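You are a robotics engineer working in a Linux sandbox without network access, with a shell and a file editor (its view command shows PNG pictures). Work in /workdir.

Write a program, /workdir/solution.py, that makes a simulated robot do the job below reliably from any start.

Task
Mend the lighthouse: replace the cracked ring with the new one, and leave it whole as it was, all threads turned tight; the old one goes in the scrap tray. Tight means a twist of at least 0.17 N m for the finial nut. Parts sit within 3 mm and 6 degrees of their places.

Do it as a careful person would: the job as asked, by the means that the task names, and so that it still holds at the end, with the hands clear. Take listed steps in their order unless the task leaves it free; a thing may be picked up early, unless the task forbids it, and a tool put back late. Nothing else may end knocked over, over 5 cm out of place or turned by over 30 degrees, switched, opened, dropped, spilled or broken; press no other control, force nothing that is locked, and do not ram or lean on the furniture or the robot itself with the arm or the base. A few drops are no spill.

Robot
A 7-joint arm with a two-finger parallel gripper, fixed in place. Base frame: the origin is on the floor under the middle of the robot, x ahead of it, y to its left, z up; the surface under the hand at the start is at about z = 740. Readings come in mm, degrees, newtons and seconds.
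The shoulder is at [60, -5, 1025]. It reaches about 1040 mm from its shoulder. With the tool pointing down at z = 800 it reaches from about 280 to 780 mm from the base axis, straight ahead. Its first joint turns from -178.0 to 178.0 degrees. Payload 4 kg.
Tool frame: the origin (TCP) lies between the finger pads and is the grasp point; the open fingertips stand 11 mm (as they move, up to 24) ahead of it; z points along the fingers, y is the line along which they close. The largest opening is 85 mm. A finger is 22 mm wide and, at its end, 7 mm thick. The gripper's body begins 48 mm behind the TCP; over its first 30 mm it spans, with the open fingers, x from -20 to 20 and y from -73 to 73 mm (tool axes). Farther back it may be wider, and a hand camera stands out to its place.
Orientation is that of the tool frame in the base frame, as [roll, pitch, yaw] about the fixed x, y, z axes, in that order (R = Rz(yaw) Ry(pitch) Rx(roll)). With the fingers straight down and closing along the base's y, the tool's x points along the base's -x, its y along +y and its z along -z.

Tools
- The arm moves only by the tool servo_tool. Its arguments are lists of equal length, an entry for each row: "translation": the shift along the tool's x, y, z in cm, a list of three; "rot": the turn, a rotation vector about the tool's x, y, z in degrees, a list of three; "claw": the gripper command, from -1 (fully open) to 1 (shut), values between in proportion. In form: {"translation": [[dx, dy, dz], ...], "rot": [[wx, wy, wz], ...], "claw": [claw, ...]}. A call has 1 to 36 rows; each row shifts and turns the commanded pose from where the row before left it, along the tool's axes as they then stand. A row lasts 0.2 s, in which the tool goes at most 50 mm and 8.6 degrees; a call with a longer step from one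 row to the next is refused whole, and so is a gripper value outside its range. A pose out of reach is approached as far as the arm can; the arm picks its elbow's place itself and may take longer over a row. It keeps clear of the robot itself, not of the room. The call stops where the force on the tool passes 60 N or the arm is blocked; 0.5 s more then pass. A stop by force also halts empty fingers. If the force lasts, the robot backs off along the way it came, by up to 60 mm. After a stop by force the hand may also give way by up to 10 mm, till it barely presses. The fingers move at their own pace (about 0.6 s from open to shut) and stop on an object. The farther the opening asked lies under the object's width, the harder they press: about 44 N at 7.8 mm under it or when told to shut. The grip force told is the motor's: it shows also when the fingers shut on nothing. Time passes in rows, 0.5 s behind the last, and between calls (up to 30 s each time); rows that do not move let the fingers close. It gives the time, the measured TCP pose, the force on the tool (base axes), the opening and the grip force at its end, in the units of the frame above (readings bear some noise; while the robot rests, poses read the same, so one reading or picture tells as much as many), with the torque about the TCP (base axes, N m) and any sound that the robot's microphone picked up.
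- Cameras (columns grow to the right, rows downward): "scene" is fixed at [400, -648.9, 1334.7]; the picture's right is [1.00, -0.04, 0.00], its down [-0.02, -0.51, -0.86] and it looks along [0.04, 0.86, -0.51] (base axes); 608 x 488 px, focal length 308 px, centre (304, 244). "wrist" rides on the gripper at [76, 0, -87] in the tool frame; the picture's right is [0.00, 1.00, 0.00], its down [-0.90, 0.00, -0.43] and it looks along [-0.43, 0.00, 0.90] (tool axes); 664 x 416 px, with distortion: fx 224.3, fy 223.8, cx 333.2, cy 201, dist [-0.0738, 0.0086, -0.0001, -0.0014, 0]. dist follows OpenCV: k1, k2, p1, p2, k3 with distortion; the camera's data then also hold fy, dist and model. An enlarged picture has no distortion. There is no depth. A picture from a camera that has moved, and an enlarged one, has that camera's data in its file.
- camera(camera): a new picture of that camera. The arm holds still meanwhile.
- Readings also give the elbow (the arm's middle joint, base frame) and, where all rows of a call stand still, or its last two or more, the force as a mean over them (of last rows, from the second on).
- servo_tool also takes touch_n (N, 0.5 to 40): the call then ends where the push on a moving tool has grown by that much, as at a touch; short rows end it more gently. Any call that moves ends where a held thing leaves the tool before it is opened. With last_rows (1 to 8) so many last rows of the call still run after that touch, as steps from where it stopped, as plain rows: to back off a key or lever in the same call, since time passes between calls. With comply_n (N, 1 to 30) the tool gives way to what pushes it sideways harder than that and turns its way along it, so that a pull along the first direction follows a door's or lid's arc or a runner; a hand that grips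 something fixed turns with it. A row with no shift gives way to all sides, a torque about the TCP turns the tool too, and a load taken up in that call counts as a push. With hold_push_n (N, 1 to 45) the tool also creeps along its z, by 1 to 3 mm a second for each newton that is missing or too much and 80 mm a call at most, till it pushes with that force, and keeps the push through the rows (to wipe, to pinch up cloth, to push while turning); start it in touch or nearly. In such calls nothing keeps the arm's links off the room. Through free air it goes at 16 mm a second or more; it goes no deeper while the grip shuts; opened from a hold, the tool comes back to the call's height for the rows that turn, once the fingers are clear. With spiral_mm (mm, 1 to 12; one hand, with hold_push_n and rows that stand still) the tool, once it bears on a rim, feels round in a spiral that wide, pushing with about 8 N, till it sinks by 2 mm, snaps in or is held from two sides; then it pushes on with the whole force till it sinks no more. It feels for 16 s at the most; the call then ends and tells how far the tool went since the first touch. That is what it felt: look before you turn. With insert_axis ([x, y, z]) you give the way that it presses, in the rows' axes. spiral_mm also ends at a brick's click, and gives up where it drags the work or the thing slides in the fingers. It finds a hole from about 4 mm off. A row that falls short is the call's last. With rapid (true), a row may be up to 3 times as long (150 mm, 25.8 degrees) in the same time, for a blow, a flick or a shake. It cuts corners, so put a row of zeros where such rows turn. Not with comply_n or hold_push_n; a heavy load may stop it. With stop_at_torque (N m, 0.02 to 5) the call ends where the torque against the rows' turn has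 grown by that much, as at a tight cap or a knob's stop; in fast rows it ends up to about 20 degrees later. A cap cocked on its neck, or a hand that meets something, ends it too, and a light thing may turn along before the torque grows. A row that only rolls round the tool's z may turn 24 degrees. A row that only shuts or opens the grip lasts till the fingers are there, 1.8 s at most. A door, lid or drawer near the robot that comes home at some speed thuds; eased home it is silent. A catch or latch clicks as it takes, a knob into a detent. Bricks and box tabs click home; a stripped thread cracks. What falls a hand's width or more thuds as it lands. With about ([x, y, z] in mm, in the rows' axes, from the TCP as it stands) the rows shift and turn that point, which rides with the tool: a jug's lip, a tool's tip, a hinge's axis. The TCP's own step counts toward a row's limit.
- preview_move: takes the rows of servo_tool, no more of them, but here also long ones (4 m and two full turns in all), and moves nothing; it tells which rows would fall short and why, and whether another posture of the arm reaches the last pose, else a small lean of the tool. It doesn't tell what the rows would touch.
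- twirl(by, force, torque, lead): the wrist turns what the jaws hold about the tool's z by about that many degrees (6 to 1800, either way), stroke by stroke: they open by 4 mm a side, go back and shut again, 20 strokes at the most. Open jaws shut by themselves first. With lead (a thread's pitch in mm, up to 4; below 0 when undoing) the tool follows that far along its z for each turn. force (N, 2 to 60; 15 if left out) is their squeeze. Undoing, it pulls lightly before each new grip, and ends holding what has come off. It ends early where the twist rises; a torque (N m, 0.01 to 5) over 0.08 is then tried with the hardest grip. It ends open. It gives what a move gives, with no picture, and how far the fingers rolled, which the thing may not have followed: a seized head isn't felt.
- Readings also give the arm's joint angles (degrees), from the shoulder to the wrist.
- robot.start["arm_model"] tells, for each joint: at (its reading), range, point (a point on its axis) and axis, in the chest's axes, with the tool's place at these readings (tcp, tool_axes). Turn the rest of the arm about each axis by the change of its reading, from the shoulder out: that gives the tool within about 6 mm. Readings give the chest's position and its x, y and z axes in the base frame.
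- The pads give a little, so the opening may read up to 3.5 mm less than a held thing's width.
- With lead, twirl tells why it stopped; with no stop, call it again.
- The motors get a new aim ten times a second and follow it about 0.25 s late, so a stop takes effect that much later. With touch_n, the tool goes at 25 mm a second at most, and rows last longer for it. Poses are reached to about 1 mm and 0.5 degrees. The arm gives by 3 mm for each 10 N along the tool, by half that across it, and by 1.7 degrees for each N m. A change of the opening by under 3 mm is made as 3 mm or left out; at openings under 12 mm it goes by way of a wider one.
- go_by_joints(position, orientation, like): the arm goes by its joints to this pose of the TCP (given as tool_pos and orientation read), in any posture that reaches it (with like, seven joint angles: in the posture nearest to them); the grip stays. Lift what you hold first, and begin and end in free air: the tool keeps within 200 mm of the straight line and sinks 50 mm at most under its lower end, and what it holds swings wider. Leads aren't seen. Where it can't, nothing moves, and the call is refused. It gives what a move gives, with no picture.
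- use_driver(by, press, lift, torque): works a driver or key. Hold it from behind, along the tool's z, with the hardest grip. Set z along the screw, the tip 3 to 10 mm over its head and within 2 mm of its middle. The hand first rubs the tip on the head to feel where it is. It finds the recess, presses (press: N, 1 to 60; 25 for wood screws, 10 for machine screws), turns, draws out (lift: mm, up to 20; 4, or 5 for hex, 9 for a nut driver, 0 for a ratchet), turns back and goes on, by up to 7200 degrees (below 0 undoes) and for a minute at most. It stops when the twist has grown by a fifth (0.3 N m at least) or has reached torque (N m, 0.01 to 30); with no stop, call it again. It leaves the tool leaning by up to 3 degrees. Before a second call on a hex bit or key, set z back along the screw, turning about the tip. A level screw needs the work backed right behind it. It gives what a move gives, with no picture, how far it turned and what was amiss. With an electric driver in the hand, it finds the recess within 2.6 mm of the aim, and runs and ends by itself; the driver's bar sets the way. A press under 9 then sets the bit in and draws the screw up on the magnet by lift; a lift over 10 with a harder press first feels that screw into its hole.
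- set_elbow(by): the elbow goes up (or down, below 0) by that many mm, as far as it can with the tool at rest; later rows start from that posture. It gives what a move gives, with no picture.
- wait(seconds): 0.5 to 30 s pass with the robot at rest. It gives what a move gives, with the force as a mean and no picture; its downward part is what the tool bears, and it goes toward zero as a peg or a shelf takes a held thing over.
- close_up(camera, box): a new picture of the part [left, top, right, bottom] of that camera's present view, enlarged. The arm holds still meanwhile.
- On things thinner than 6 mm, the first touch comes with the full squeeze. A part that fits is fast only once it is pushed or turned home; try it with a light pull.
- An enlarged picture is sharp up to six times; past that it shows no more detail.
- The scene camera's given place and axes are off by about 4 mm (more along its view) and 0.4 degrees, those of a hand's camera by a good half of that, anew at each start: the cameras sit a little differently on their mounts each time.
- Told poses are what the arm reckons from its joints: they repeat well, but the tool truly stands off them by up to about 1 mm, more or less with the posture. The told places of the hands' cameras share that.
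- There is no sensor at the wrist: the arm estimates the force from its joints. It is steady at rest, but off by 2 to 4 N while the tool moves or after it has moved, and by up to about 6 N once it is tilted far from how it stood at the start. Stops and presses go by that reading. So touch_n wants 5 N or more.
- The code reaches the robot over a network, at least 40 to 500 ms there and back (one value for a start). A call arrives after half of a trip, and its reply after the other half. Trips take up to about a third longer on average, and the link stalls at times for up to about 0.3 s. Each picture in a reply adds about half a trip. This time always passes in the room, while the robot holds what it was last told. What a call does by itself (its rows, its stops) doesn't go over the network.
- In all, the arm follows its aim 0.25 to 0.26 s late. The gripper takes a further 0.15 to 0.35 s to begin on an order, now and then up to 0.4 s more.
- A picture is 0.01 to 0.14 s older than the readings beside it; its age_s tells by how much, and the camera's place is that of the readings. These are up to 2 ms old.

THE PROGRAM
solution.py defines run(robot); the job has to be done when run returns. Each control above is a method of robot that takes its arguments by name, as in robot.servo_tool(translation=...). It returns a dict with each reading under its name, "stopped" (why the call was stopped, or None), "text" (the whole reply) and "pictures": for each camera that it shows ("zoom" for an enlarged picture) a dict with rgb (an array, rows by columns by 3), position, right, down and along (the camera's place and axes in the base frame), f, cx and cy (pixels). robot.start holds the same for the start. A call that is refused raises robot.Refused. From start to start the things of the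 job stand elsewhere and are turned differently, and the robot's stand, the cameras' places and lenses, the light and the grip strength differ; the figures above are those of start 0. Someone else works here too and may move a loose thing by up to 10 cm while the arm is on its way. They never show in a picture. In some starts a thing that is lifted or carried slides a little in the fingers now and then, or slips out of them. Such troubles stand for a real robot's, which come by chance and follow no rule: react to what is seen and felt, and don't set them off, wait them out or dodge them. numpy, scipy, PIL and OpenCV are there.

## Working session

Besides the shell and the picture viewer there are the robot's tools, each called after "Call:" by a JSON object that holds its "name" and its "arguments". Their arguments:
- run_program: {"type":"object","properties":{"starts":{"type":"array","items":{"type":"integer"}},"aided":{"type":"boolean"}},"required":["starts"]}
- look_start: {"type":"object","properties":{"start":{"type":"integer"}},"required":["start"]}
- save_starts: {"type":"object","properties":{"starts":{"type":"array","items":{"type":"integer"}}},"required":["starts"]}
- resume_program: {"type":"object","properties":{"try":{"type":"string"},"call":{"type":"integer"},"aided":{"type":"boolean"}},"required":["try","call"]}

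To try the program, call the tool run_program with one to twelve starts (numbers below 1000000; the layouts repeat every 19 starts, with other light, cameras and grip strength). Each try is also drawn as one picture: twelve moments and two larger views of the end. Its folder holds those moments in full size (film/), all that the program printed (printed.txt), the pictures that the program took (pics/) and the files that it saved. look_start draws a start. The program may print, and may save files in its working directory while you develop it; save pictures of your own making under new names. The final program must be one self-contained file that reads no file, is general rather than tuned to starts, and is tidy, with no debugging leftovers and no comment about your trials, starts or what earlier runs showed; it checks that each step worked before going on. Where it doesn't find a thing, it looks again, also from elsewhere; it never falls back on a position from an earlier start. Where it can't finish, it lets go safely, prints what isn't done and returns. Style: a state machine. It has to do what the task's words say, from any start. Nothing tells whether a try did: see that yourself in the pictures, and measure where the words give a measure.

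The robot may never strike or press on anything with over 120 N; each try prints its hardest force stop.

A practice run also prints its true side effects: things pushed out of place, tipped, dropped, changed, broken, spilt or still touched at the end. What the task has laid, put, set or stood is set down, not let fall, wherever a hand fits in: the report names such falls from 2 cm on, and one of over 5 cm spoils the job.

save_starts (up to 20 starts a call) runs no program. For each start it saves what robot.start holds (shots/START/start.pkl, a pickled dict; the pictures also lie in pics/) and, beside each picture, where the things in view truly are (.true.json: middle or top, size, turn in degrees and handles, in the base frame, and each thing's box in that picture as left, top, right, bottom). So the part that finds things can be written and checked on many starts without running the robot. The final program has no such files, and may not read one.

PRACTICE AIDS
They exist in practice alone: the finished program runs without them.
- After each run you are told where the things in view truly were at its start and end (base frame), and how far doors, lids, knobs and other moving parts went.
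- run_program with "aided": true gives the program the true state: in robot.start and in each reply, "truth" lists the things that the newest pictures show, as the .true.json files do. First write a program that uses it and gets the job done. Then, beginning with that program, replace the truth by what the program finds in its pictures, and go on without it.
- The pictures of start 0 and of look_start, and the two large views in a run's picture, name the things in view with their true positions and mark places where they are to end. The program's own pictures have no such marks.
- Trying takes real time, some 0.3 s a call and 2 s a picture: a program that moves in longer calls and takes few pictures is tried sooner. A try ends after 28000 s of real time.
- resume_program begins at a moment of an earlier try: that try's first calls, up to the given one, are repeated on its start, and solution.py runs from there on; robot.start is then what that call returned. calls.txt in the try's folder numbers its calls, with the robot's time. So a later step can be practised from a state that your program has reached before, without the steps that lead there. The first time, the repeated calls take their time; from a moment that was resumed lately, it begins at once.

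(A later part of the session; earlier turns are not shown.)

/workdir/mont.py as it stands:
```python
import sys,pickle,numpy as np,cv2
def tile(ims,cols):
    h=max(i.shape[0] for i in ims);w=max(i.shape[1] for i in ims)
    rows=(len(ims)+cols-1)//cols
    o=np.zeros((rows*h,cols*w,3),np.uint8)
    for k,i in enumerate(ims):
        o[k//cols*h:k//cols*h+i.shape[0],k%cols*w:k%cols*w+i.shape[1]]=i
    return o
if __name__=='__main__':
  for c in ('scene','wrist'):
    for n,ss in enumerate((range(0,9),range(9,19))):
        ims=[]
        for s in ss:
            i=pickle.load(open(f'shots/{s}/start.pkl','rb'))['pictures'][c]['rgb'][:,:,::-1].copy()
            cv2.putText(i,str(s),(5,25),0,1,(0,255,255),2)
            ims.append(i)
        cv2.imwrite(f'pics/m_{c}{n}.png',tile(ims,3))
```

View /workdir/pics/m_scene0.png

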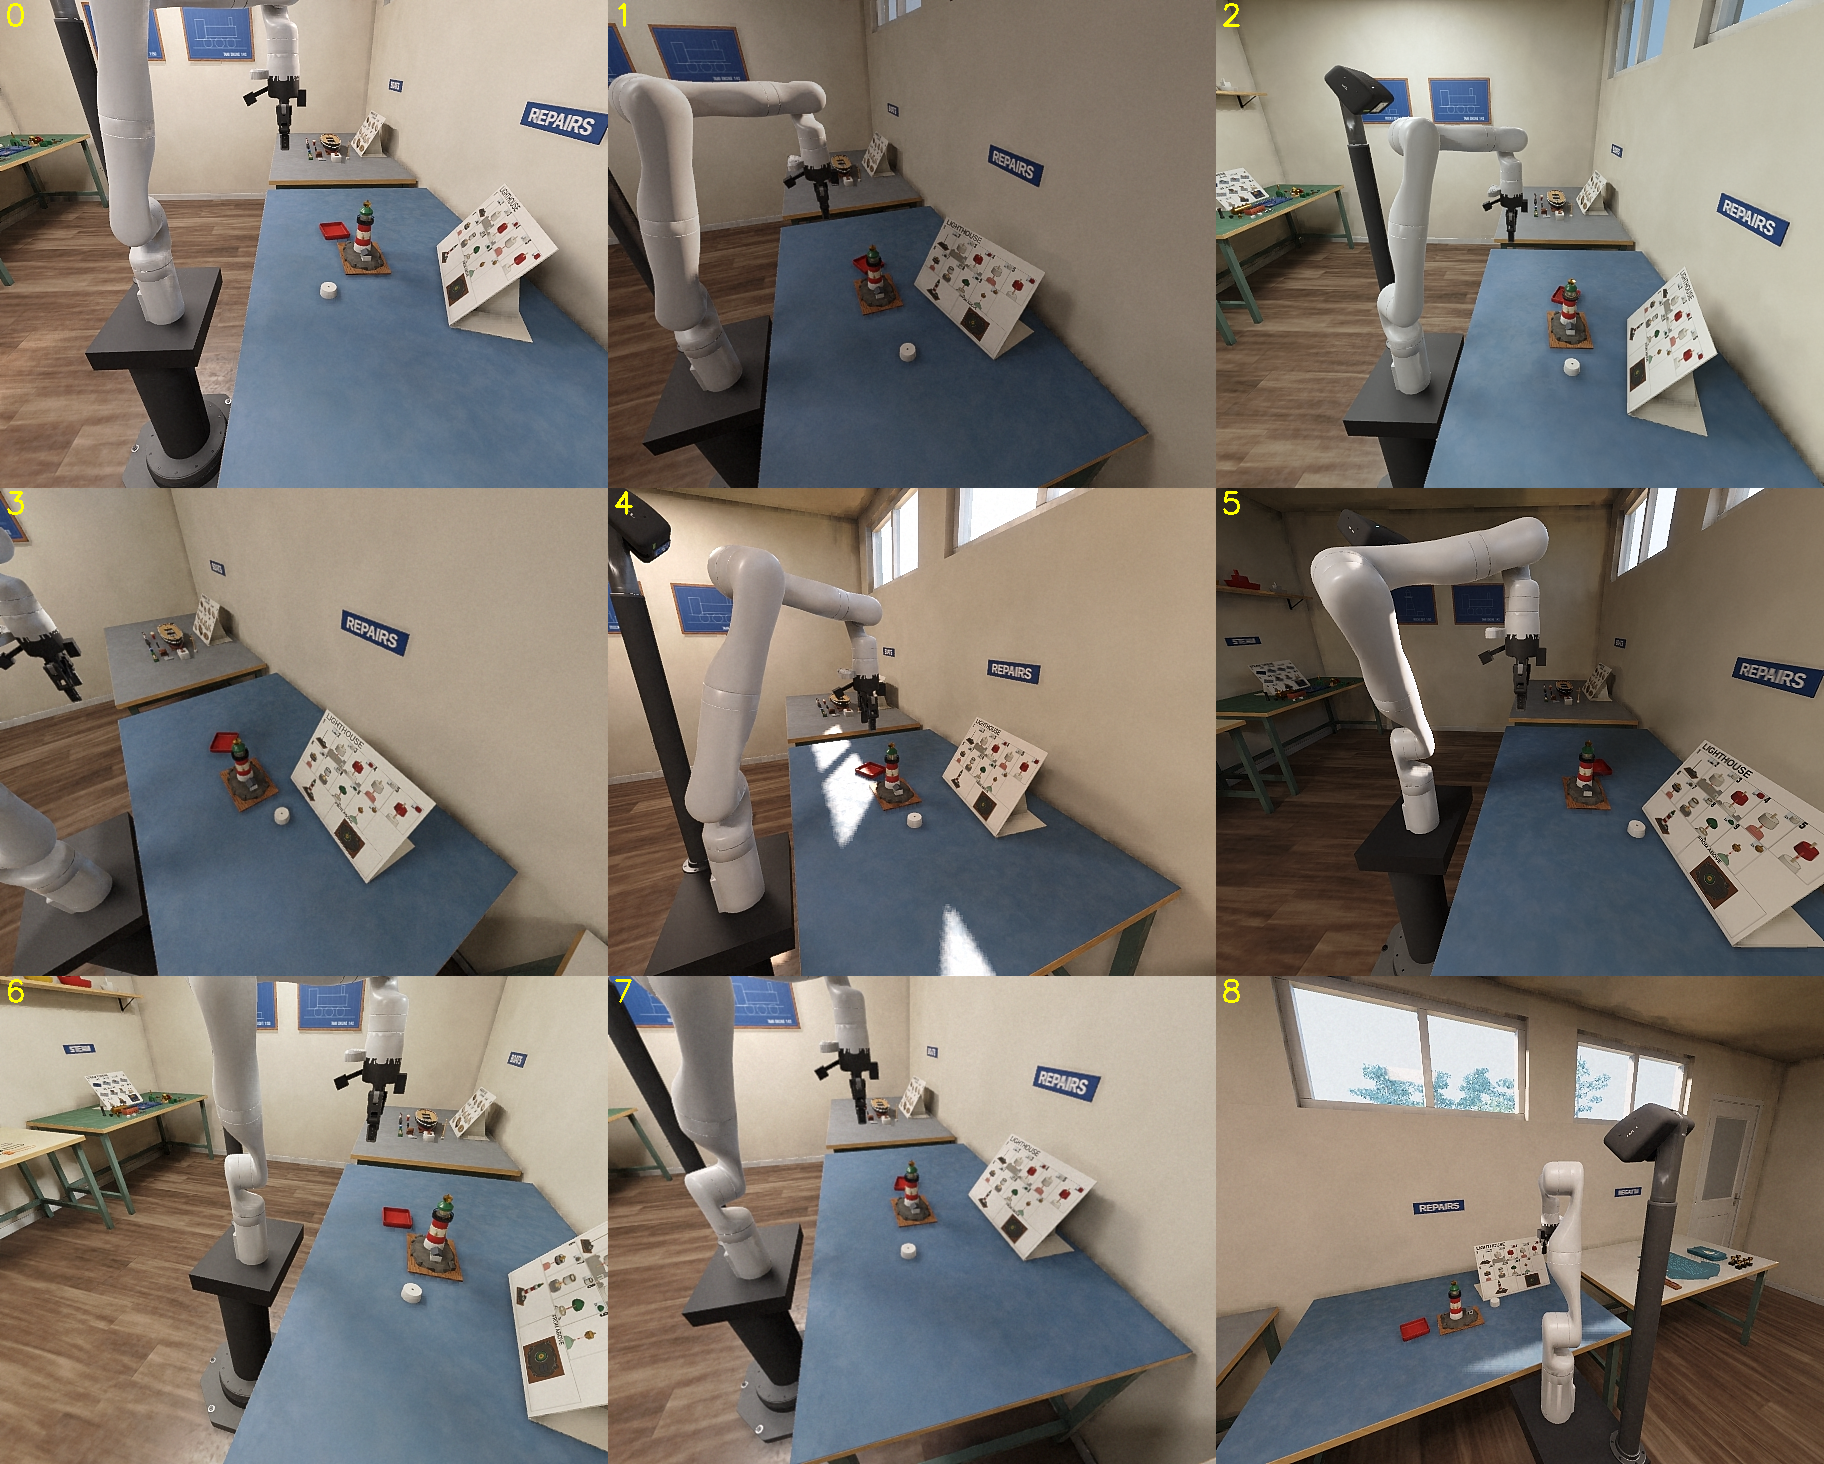

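View /workdir/pics/m_wrist0.png

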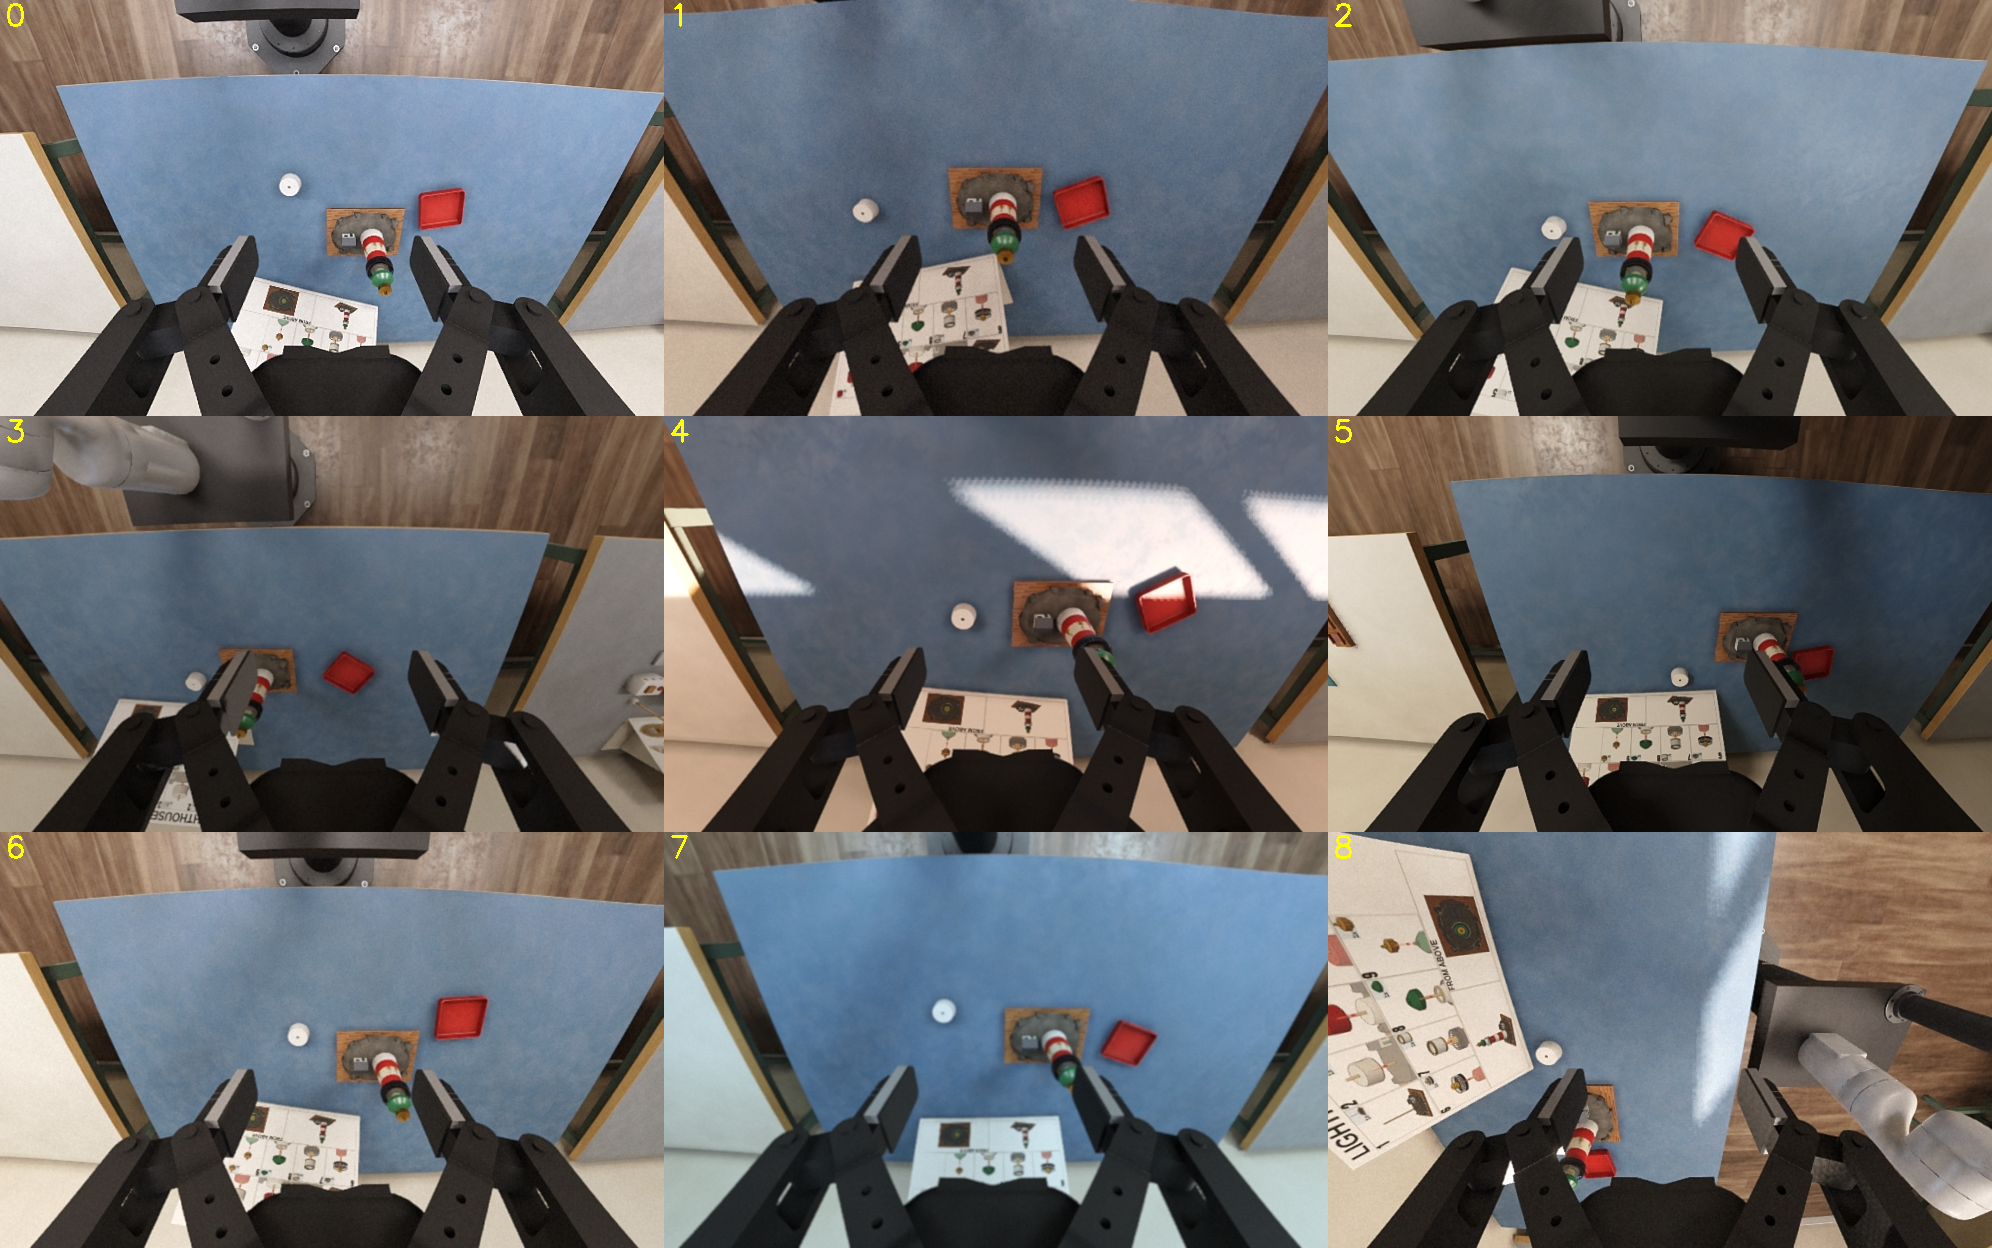

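View /workdir/pics/m_scene1.png

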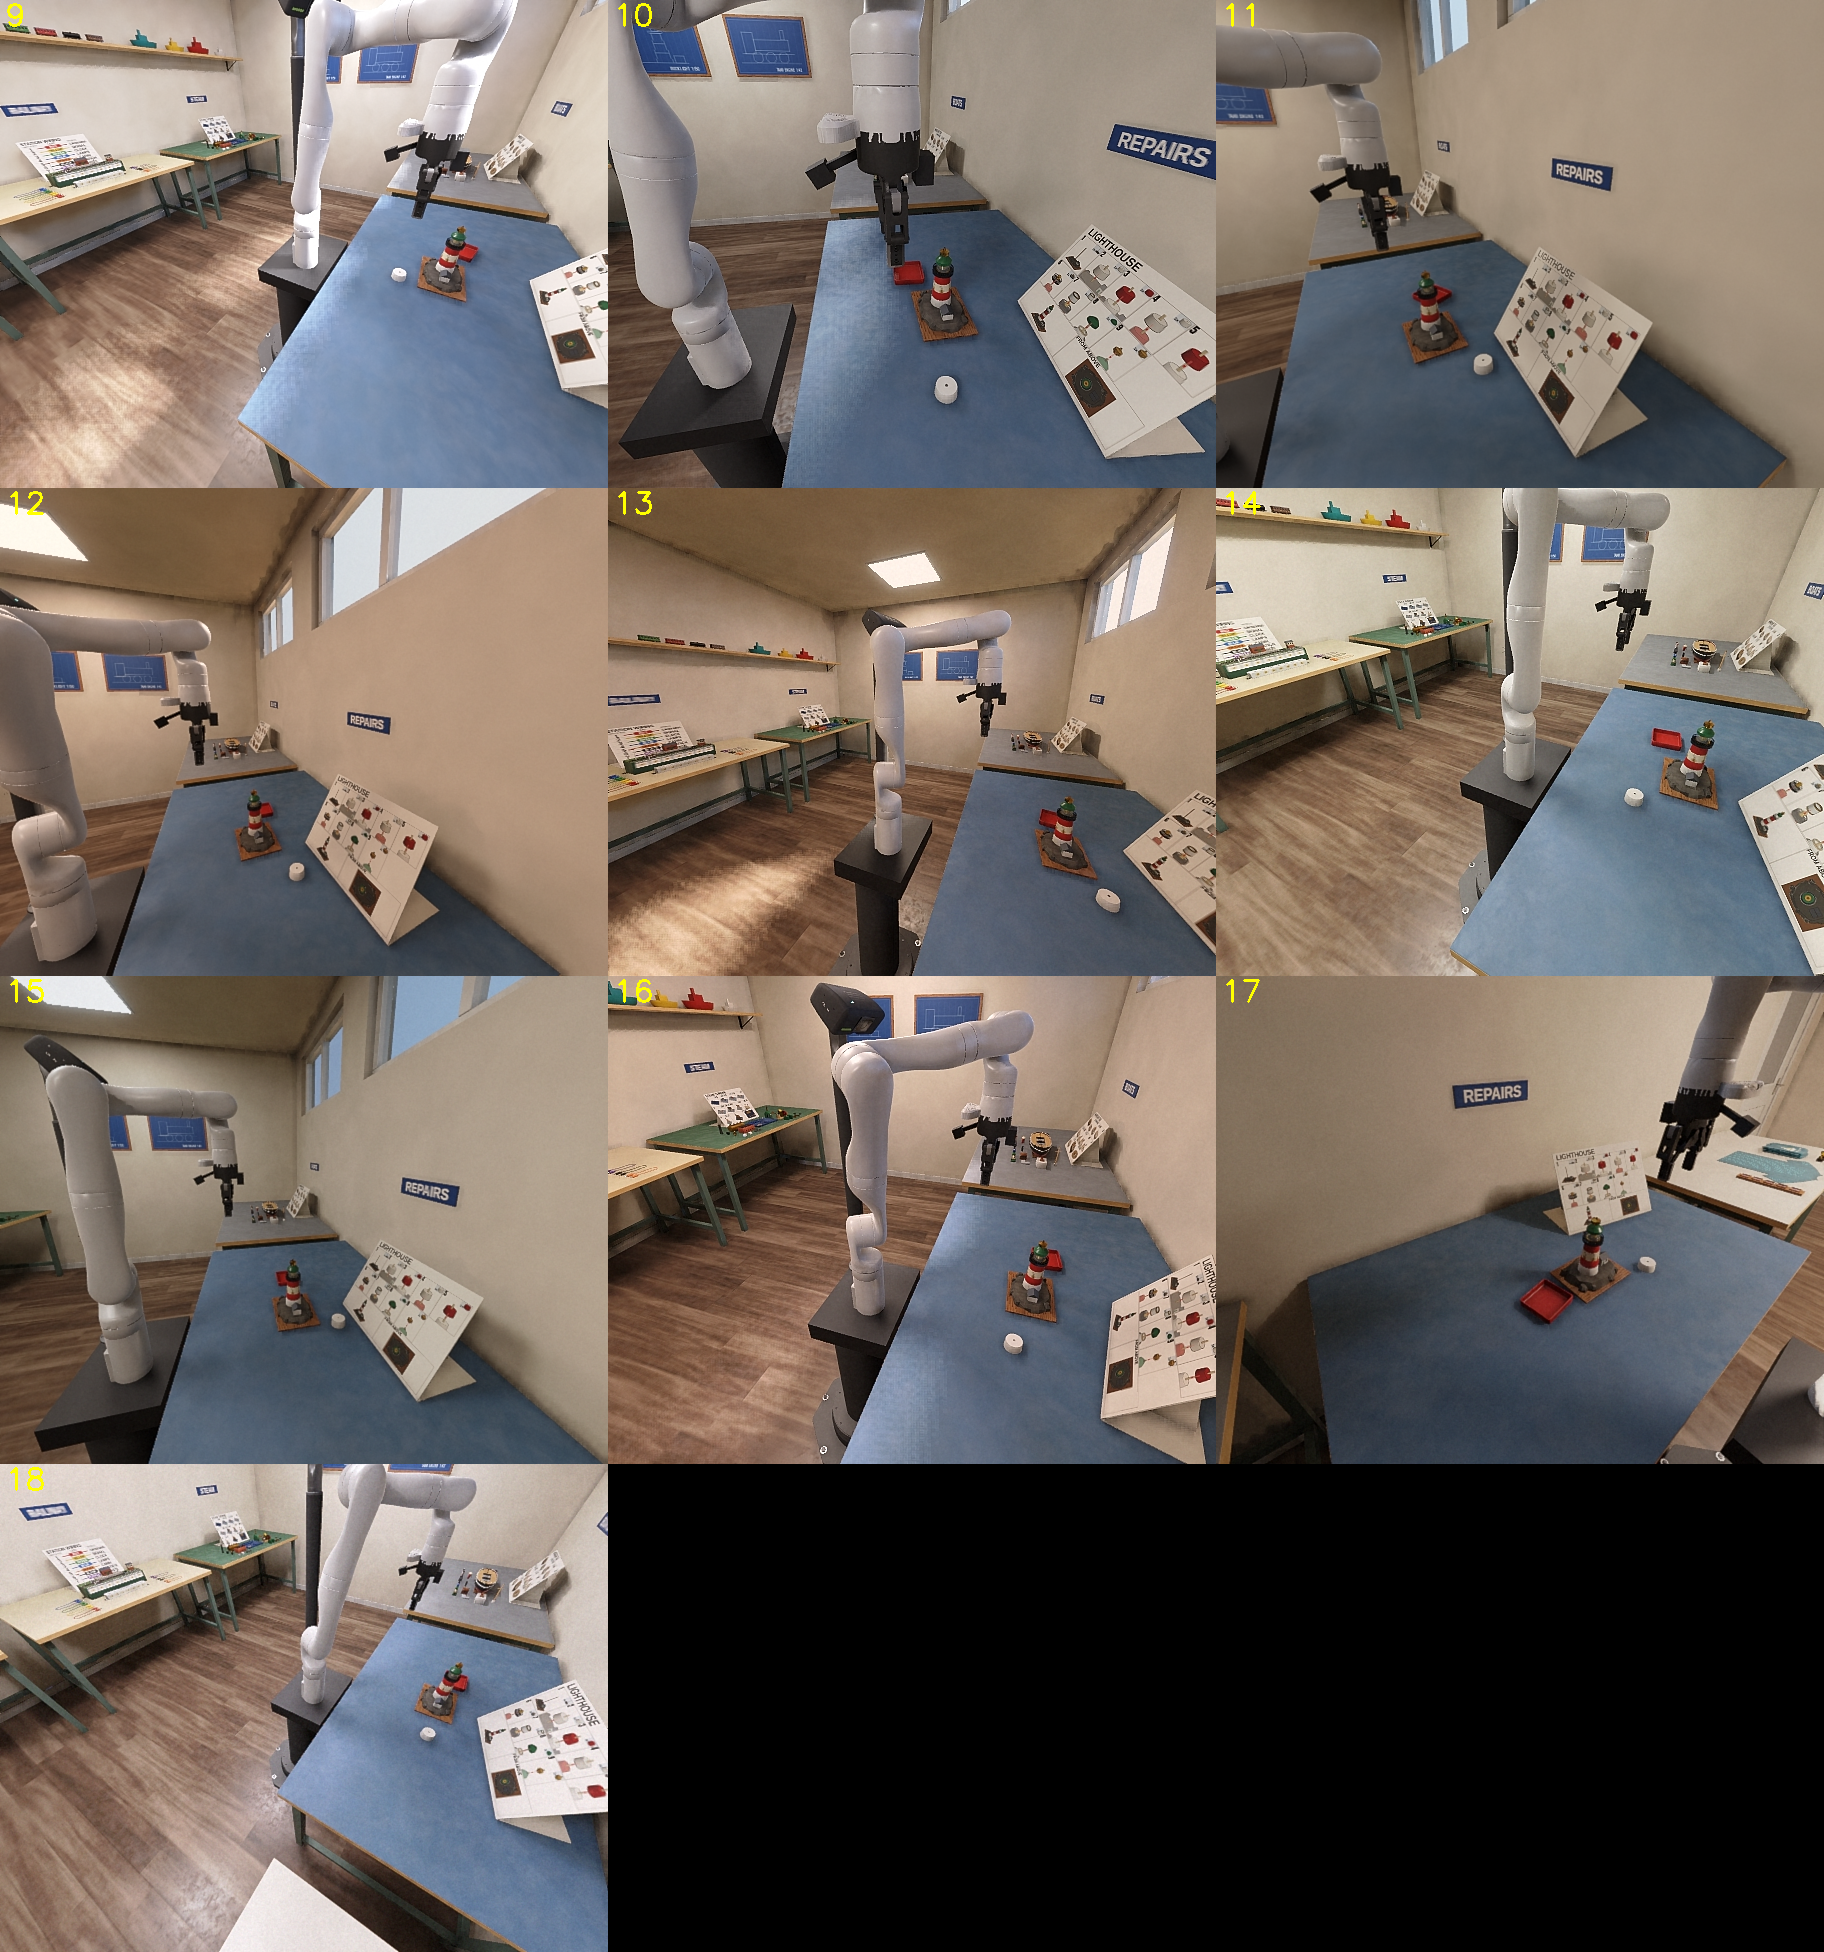

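View /workdir/pics/m_wrist1.png

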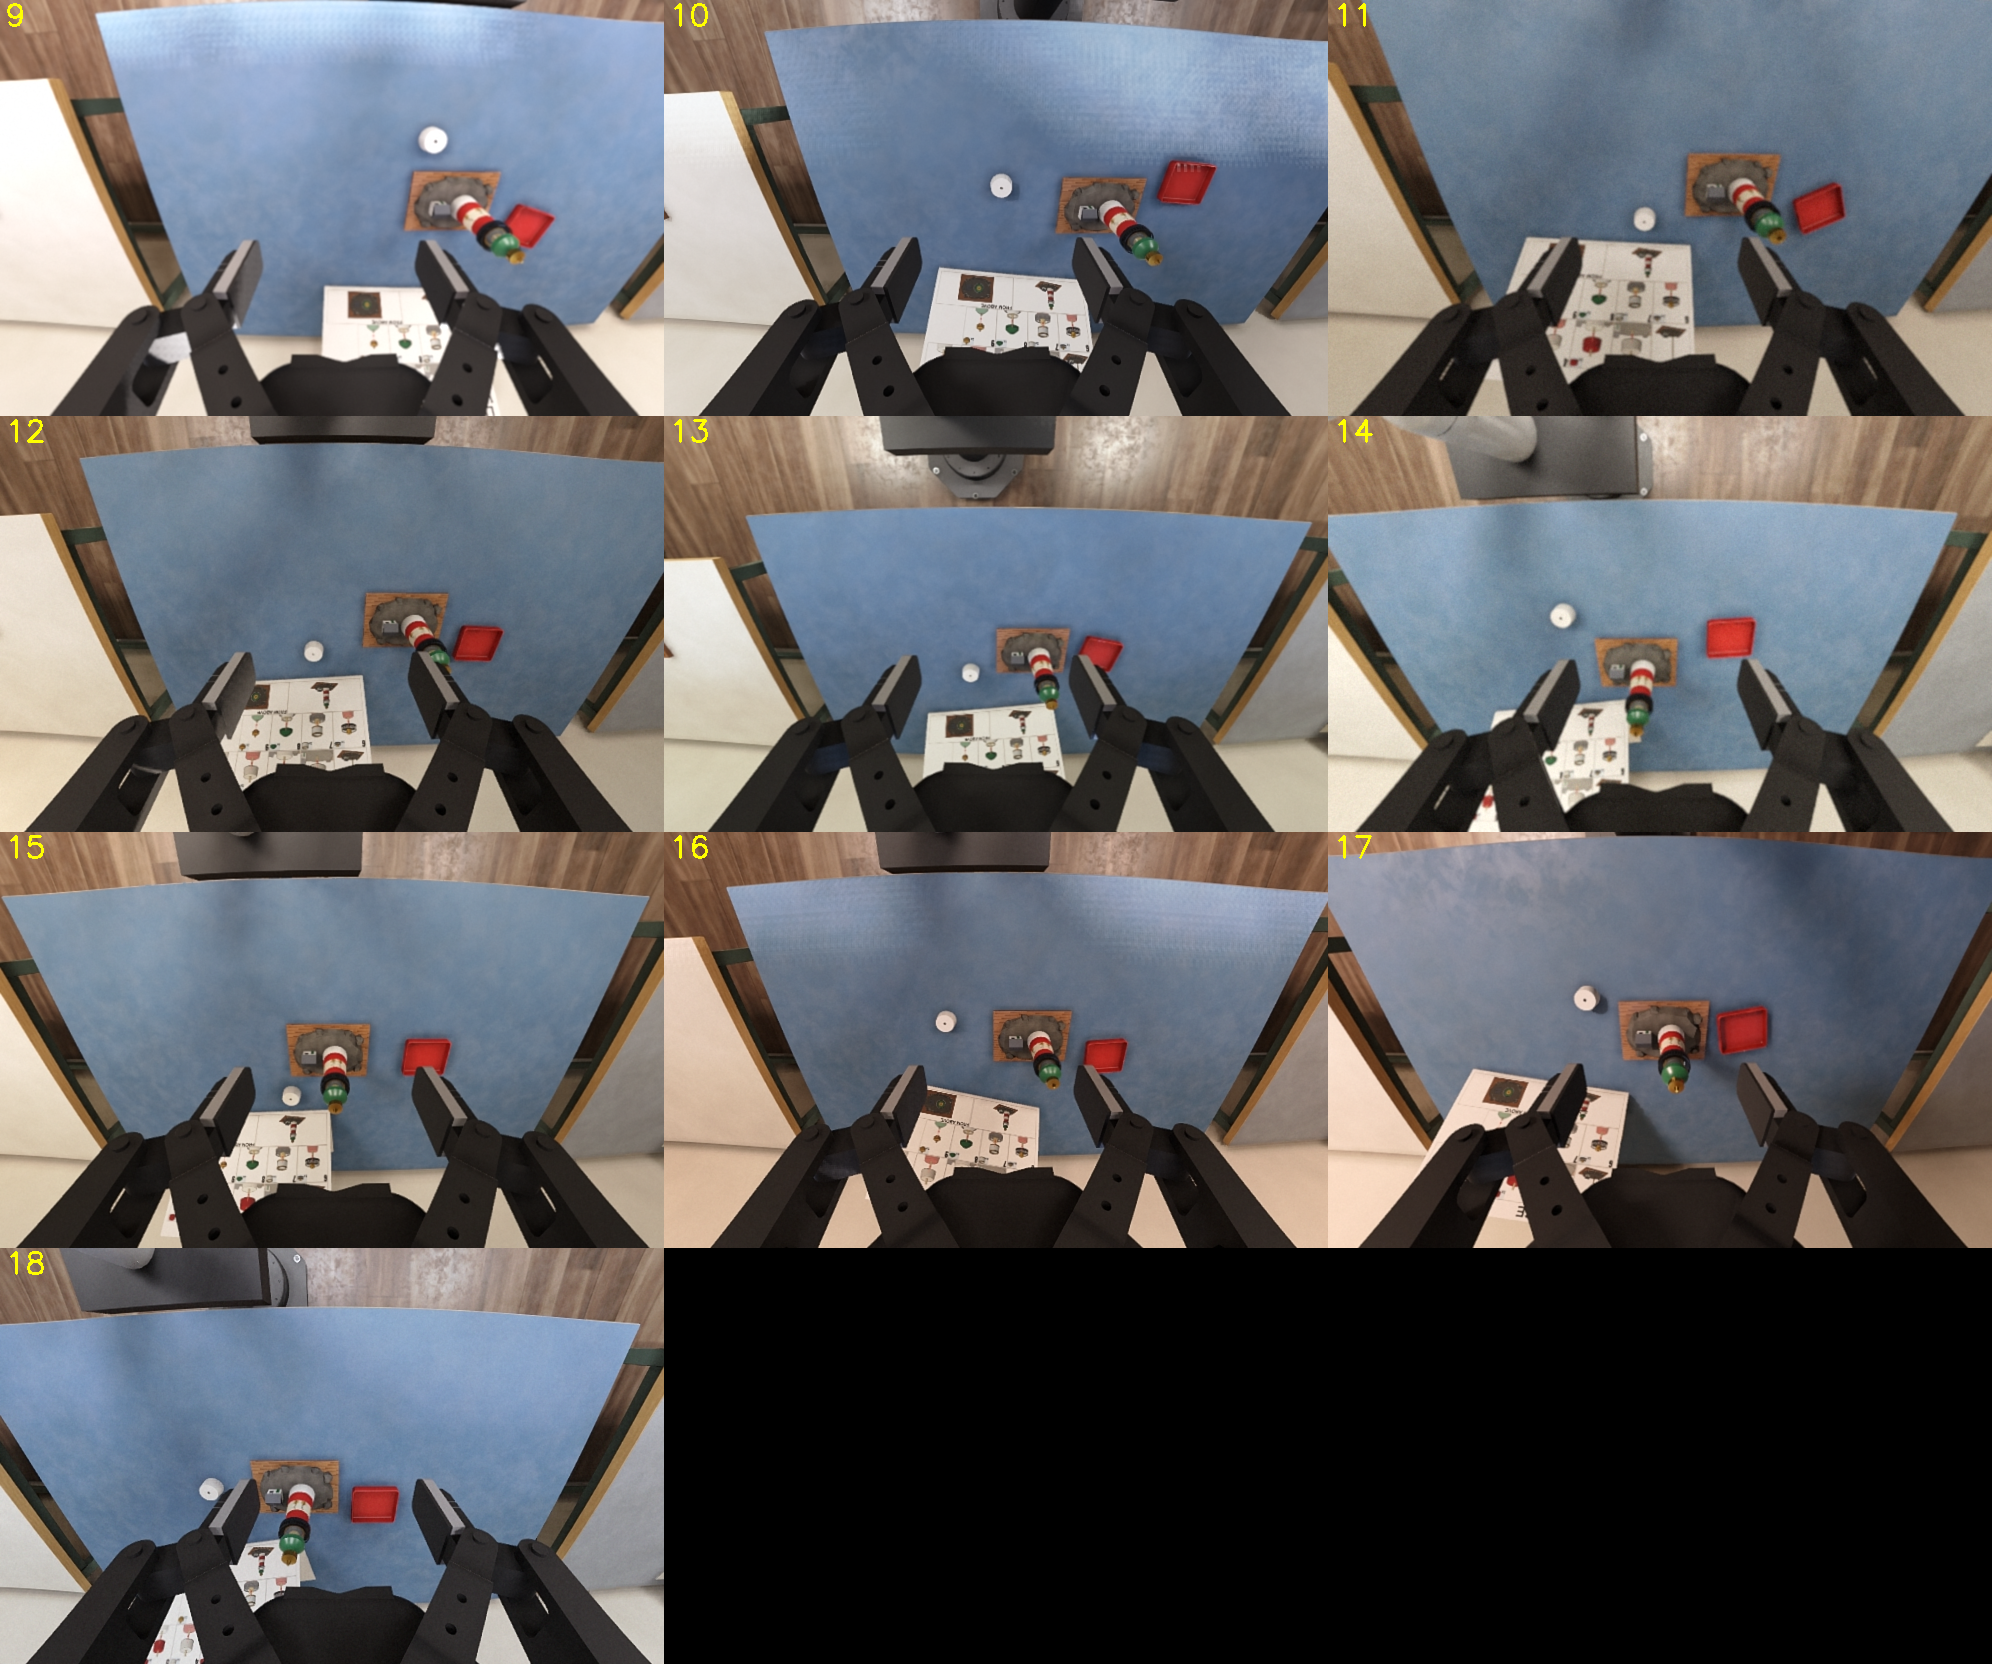

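```bash
cd /workdir; cat > lib.py <<'E'
import numpy as np, cv2, json, pickle
from scipy.spatial.transform import Rotation as Rot
def Rof(o): return Rot.from_euler('xyz',o,degrees=True).as_matrix()
def down(yaw,tilt=0):
    # yaw 0: tool x = -X ; tilt>0 leans tool z toward its -x (away from the camera)
    return Rot.from_euler('z',yaw,degrees=True).as_matrix()@np.diag([-1.,1,-1])@Rot.from_euler('y',-tilt,degrees=True).as_matrix()
class Arm:
    def __init__(s,robot):
        s.r=robot; s.last=robot.start; s.claw=1-2*min(85,robot.start['width'])/85; s.n=0
    @property
    def p(s): return np.array(s.last['tool_pos'],float)
    @property
    def R(s): return Rof(s.last['orientation'])
    def call(s,name,**k):
        r=getattr(s.r,name)(**k)
        if 'tool_pos' in r: s.last=r
        return r
    def move(s,p=None,R=None,step=40,rs=8,claw=None,still=0,**k):
        p0,R0=s.p,s.R
        p=p0 if p is None else np.array(p,float); R=R0 if R is None else R
        if claw is not None: s.claw=claw
        rv=Rot.from_matrix(R0.T@R).as_rotvec()
        n=max(1,int(np.ceil(max(np.linalg.norm(p-p0)/step,np.degrees(np.linalg.norm(rv))/rs))))
        T=[];W=[]
        for i in range(n):
            Ri=R0@Rot.from_rotvec(rv*i/n).as_matrix()
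            T.append((Ri.T@(p-p0)/n/10).tolist()); W.append(np.degrees(rv/n).tolist())
        T+=[[0,0,0]]*still; W+=[[0,0,0]]*still
        for i in range(0,len(T),36):
            r=s.call('servo_tool',translation=T[i:i+36],rot=W[i:i+36],claw=[s.claw]*len(T[i:i+36]),**k)
            if r['stopped']: break
        return r
    def grip(s,w):
        s.claw=float(np.clip(1-2*w/85,-1,1))
        return s.call('servo_tool',translation=[[0,0,0]],rot=[[0,0,0]],claw=[s.claw])
    def show(s,tag=''):
        r=s.last
        print(tag,'|t',r['time_s'],r['tool_pos'],r['orientation'],'F',r['ft_force'],'T',r['ft_torque'],'w',r['width'],r['grip_force'],r['stopped'])
    def save(s,name,r,cam):
        pic=r['pictures'][cam]
        cv2.imwrite(name+'.png',pic['rgb'][:,:,::-1])
        pickle.dump((pic,{k:v for k,v in s.last.items() if k!='pictures'}),open(name+'.pkl','wb'))
def truth(r):
    return {t['name']:t for t in r.get('truth',[])}
E
cat > mk.sh <<'E'
#!/bin/bash
cat lib.py $1 > solution.py
E
chmod +x mk.sh
cat > e1.py <<'E'
def run(robot):
    a=Arm(robot)
    print(robot.start.get('truth'))
    c=np.array([650,266,0.])
    r=a.move([600,130,1050],down(0,25)); print(r['text']); print(r['pictures'].keys())
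    r=a.call('close_up',camera='wrist',box=[180,60,480,300]); print(r['text']); a.save('poster',r,'zoom')
    r=a.move([690,130,1020],down(0,0)); 
    r=a.call('camera',camera='wrist'); print(r['text']); a.save('poster2',r,'wrist')
    r=a.move([520,266,1000],down(0,0));
    r=a.move([520,266,850],down(0,30)); a.show()
    r=a.call('camera',camera='wrist'); a.save('side',r,'wrist')
    r=a.call('close_up',camera='wrist',box=[250,100,420,330]); a.save('sidez',r,'zoom')
    r=a.move([520,266,1000],down(0,0));
    r=a.move([650,266,1000],down(0,0));
    r=a.call('camera',camera='wrist'); a.save('top',r,'wrist')
    r=a.call('close_up',camera='wrist',box=[270,130,400,260]); a.save('topz',r,'zoom')
    r=a.move([510,65,1000],down(0,0));
    r=a.move([510,65,810],down(0,0));
    r=a.call('camera',camera='wrist'); a.save('ring',r,'wrist')
    r=a.call('close_up',camera='wrist',box=[270,150,400,280]); a.save('ringz',r,'zoom')
    r=a.call('close_up',camera='scene',box=[320,190,410,290]); a.save('scz',r,'zoom')
    print({k:v for k,v in r['pictures']['zoom'].items() if k!='rgb'},r['pictures']['zoom']['rgb'].shape)
E
./mk.sh e1.py
```

```text
(no output)
```

Call:
{"name": "run_program", "arguments": {"starts": [0], "aided": true}}

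```text
start 0: the program ran to its end; ended at 15 s after 17 calls; force stops 0; side effects: none; picture: runs/002_start0/film.png
truly, at the start (base frame, mm): tower foot middle [650.0, 266.0, 783.0], turned -90.0 degrees; wide band middle [650.0, 266.0, 809.0], turned -90.0 degrees; ring middle [510.0, 65.0, 753.0], turned -142.0 degrees; narrow band middle [650.0, 266.0, 861.0], turned -90.0 degrees; lamp gallery middle [650.0, 266.0, 889.0], turned -90.0 degrees; lantern glass middle [650.0, 266.0, 897.0], turned -90.0 degrees; lantern roof middle [650.0, 266.0, 920.0], turned -90.0 degrees; finial nut middle [650.0, 266.0, 942.0], turned -90.0 degrees; cracked ring middle [650.0, 266.0, 835.0], turned -90.0 degrees; scrap tray top [576.0, 441.0, 744.0], turned -81.0 degrees
truly, at the end (base frame, mm): tower foot middle [650.0, 266.0, 783.0], turned -90.0 degrees; wide band middle [650.0, 266.0, 809.0], turned -90.0 degrees; ring middle [510.0, 65.0, 753.0], turned -142.0 degrees; narrow band middle [650.0, 266.0, 861.0], turned -90.0 degrees; lamp gallery middle [650.0, 266.0, 889.0], turned -90.0 degrees; lantern glass middle [650.0, 266.0, 897.0], turned -90.0 degrees; lantern roof middle [650.0, 266.0, 920.0], turned -90.0 degrees; finial nut middle [650.0, 266.0, 942.0], turned -90.0 degrees; cracked ring middle [650.0, 266.0, 835.0], turned -90.0 degrees; rock base middle [650.0, 250.0, 839.0], turned -90.0 degrees; scrap tray middle [576.0, 441.0, 751.0], turned -81.0 degrees
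[{'name': 'tower foot', 'centre': [650.0, 266.0, 783.0], 'size': [58.0, 58.0, 26.0], 'yaw': -90.0, 'tilt': 0, 'foot_top_z': [770.0, 796.0]}, {'name': 'wide band', 'centre': [650.0, 266.0, 809.0], 'size': [54.0, 54.0, 26.0], 'yaw': -90.0, 'tilt': 0, 'foot_top_z': [796.0, 822.0]}, {'name': 'ring', 'centre': [510.0, 65.0, 753.0], 'size': [50.0, 50.0, 26.0], 'yaw': -142.0, 'tilt': 0, 'foot_top_z': [740.0, 766.0]}, {'name': 'narrow band', 'centre': [650.0, 266.0, 861.0], 'size': [46.0, 46.0, 26.0], 'yaw': -90.0, 'tilt': 0, 'foot_top_z': [848.0, 874.0]}, {'name': 'lamp gallery', 'centre': [650.0, 266.0, 889.0], 'size': [58.0, 58.0, 31.0], 'yaw': -90.0, 'tilt': 0, 'foot_top_z': [874.0, 905.0]}, {'name': 'lantern glass', 'centre': [650.0, 266.0, 897.0], 'size': [38.0, 38.0, 26.0], 'yaw': -90.0, 'tilt': 0, 'foot_top_z': [884.0, 910.0]}, {'name': 'lantern roof', 'centre': [650.0, 266.0, 920.0], 'size': [44.0, 44.0, 20.0], 'yaw': -90.0, 'tilt': 0, 'foot_top_z': [910.0, 930.0]}, {'name': 'finial nut', 'centre': [650.0, 266.0, 942.0], 'size': [25.0, 25.0, 24.0], 'yaw': -90.0, 'tilt': 0, 'foot_top_z': [930.0, 954.0]}, {'name': 'cracked ring', 'centre': [650.0, 266.0, 835.0], 'size': [50.0, 50.0, 26.0], 'yaw': -90.0, 'tilt': 0, 'foot_top_z': [822.0, 848.0]}, {'name': 'scrap tray', 'top': [576.0, 441.0, 744.0], 'size': [104.0, 94.0], 'yaw': -81.0}]
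time_s: 1.8
tool_pos: [599.8, 129.8, 1049.8]
orientation: [-179.9, 24.9, -180.0]
ft_force: [-1.6, -0.3, 0.4]
ft_torque: [0.18, -0.22, 0.07]
width: 85.1
grip_force: 0.0
joint angles: [-0.8, 20.1, -25.7, 88.8, 22.8, 51.4, 147.2]
elbow: [201.9, -7.9, 1421.0]
joints allow a turn about the tool's z of: [360.0, -60.0]
chest position: [-0.0, -0.1, 1025.0]
chest axes: [[1.0, 0.0, 0.0], [0.0, 1.0, 0.0], [0.0, 0.0, 1.0]]
dict_keys([])
1.63 times; it has an f, cx and cy of its own
taken
 |t 7.2 [519.2, 266.6, 849.7] [179.7, 29.7, 179.9] F [-2.1, 1.0, 0.5] T [-0.02, -0.12, 0.03] w 85.1 0.1 None
{'position': array([ 400. , -648.9, 1334.7]), 'right': array([ 0.999 , -0.0445,  0.    ]), 'down': array([-0.0225, -0.5052, -0.8627]), 'along': array([ 0.0384,  0.8619, -0.5057]), 'f': 1503.9, 'cx': 6.3, 'cy': 263.5, 'age_s': 0.117} (488, 608, 3)
```

```bash
cd /workdir; ls -R runs/002_start0 | head -60; cat runs/002_start0/calls.txt | cut -c1-200; cat > t.py <<'E'
import sys,cv2
from mont import tile
out=sys.argv[1];cols=int(sys.argv[2])
cv2.imwrite(out,tile([cv2.imread(f) for f in sys.argv[3:]],cols))
E
cd runs/002_start0; d=$(dirname $(find . -name poster.png)); PYTHONPATH=/workdir python3 /workdir/t.py /workdir/pics/a.png 3 $d/poster.png $d/poster2.png $d/side.png $d/sidez.png $d/top.png $d/topz.png $d/ring.png $d/ringz.png $d/scz.png
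```

```text
runs/002_start0:
calls.txt
film
film.png
pics
poster.pkl
poster.png
poster2.pkl
poster2.png
printed.txt
ring.pkl
ring.png
ringz.pkl
ringz.png
scz.pkl
scz.png
side.pkl
side.png
sidez.pkl
sidez.png
solution.py
top.pkl
top.png
topz.pkl
topz.png

runs/002_start0/film:
00_0s.png
01_0s.png
02_5s.png
03_5s.png
04_5s.png
05_5s.png
06_11s.png
07_11s.png
08_11s.png
09_11s.png
10_15s.png
11_15s.png

runs/002_start0/pics:
000_scene.json
000_scene.png
000_wrist.json
000_wrist.png
002_zoom.json
002_zoom.png
004_wrist.json
004_wrist.png
008_wrist.json
008_wrist.png
009_zoom.json
009_zoom.png
013_wrist.json
013_wrist.png
014_zoom.json
014_zoom.png
017_wrist.json
017_wrist.png
018_zoom.json
1 1.8 s servo_tool
2 1.8 s close_up
3 3.4 s servo_tool
4 3.5 s camera
5 5.3 s servo_tool
6 7.2 s servo_tool
7 7.3 s camera
8 7.4 s close_up
9 9.2 s servo_tool
10 10.6 s servo_tool
11 10.7 s camera
12 10.9 s close_up
13 12.9 s servo_tool
14 14.7 s servo_tool
15 14.7 s camera
16 14.8 s close_up
17 14.9 s close_upTraceback (most recent call last):
  File "/workdir/t.py", line 1, in <module>
    import sys,cv2
ModuleNotFoundError: No module named 'cv2'
```

View /workdir/pics/a.png

```text
The path /workdir/pics/a.png does not exist. Please provide a valid path.
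```

```bash
cd /workdir; echo $PYTHONPATH; d=runs/002_start0; python3 t.py pics/a.png 3 $d/poster.png $d/poster2.png $d/side.png $d/sidez.png $d/top.png $d/topz.png $d/ring.png $d/ringz.png $d/scz.png
```

```text
(no output)
```

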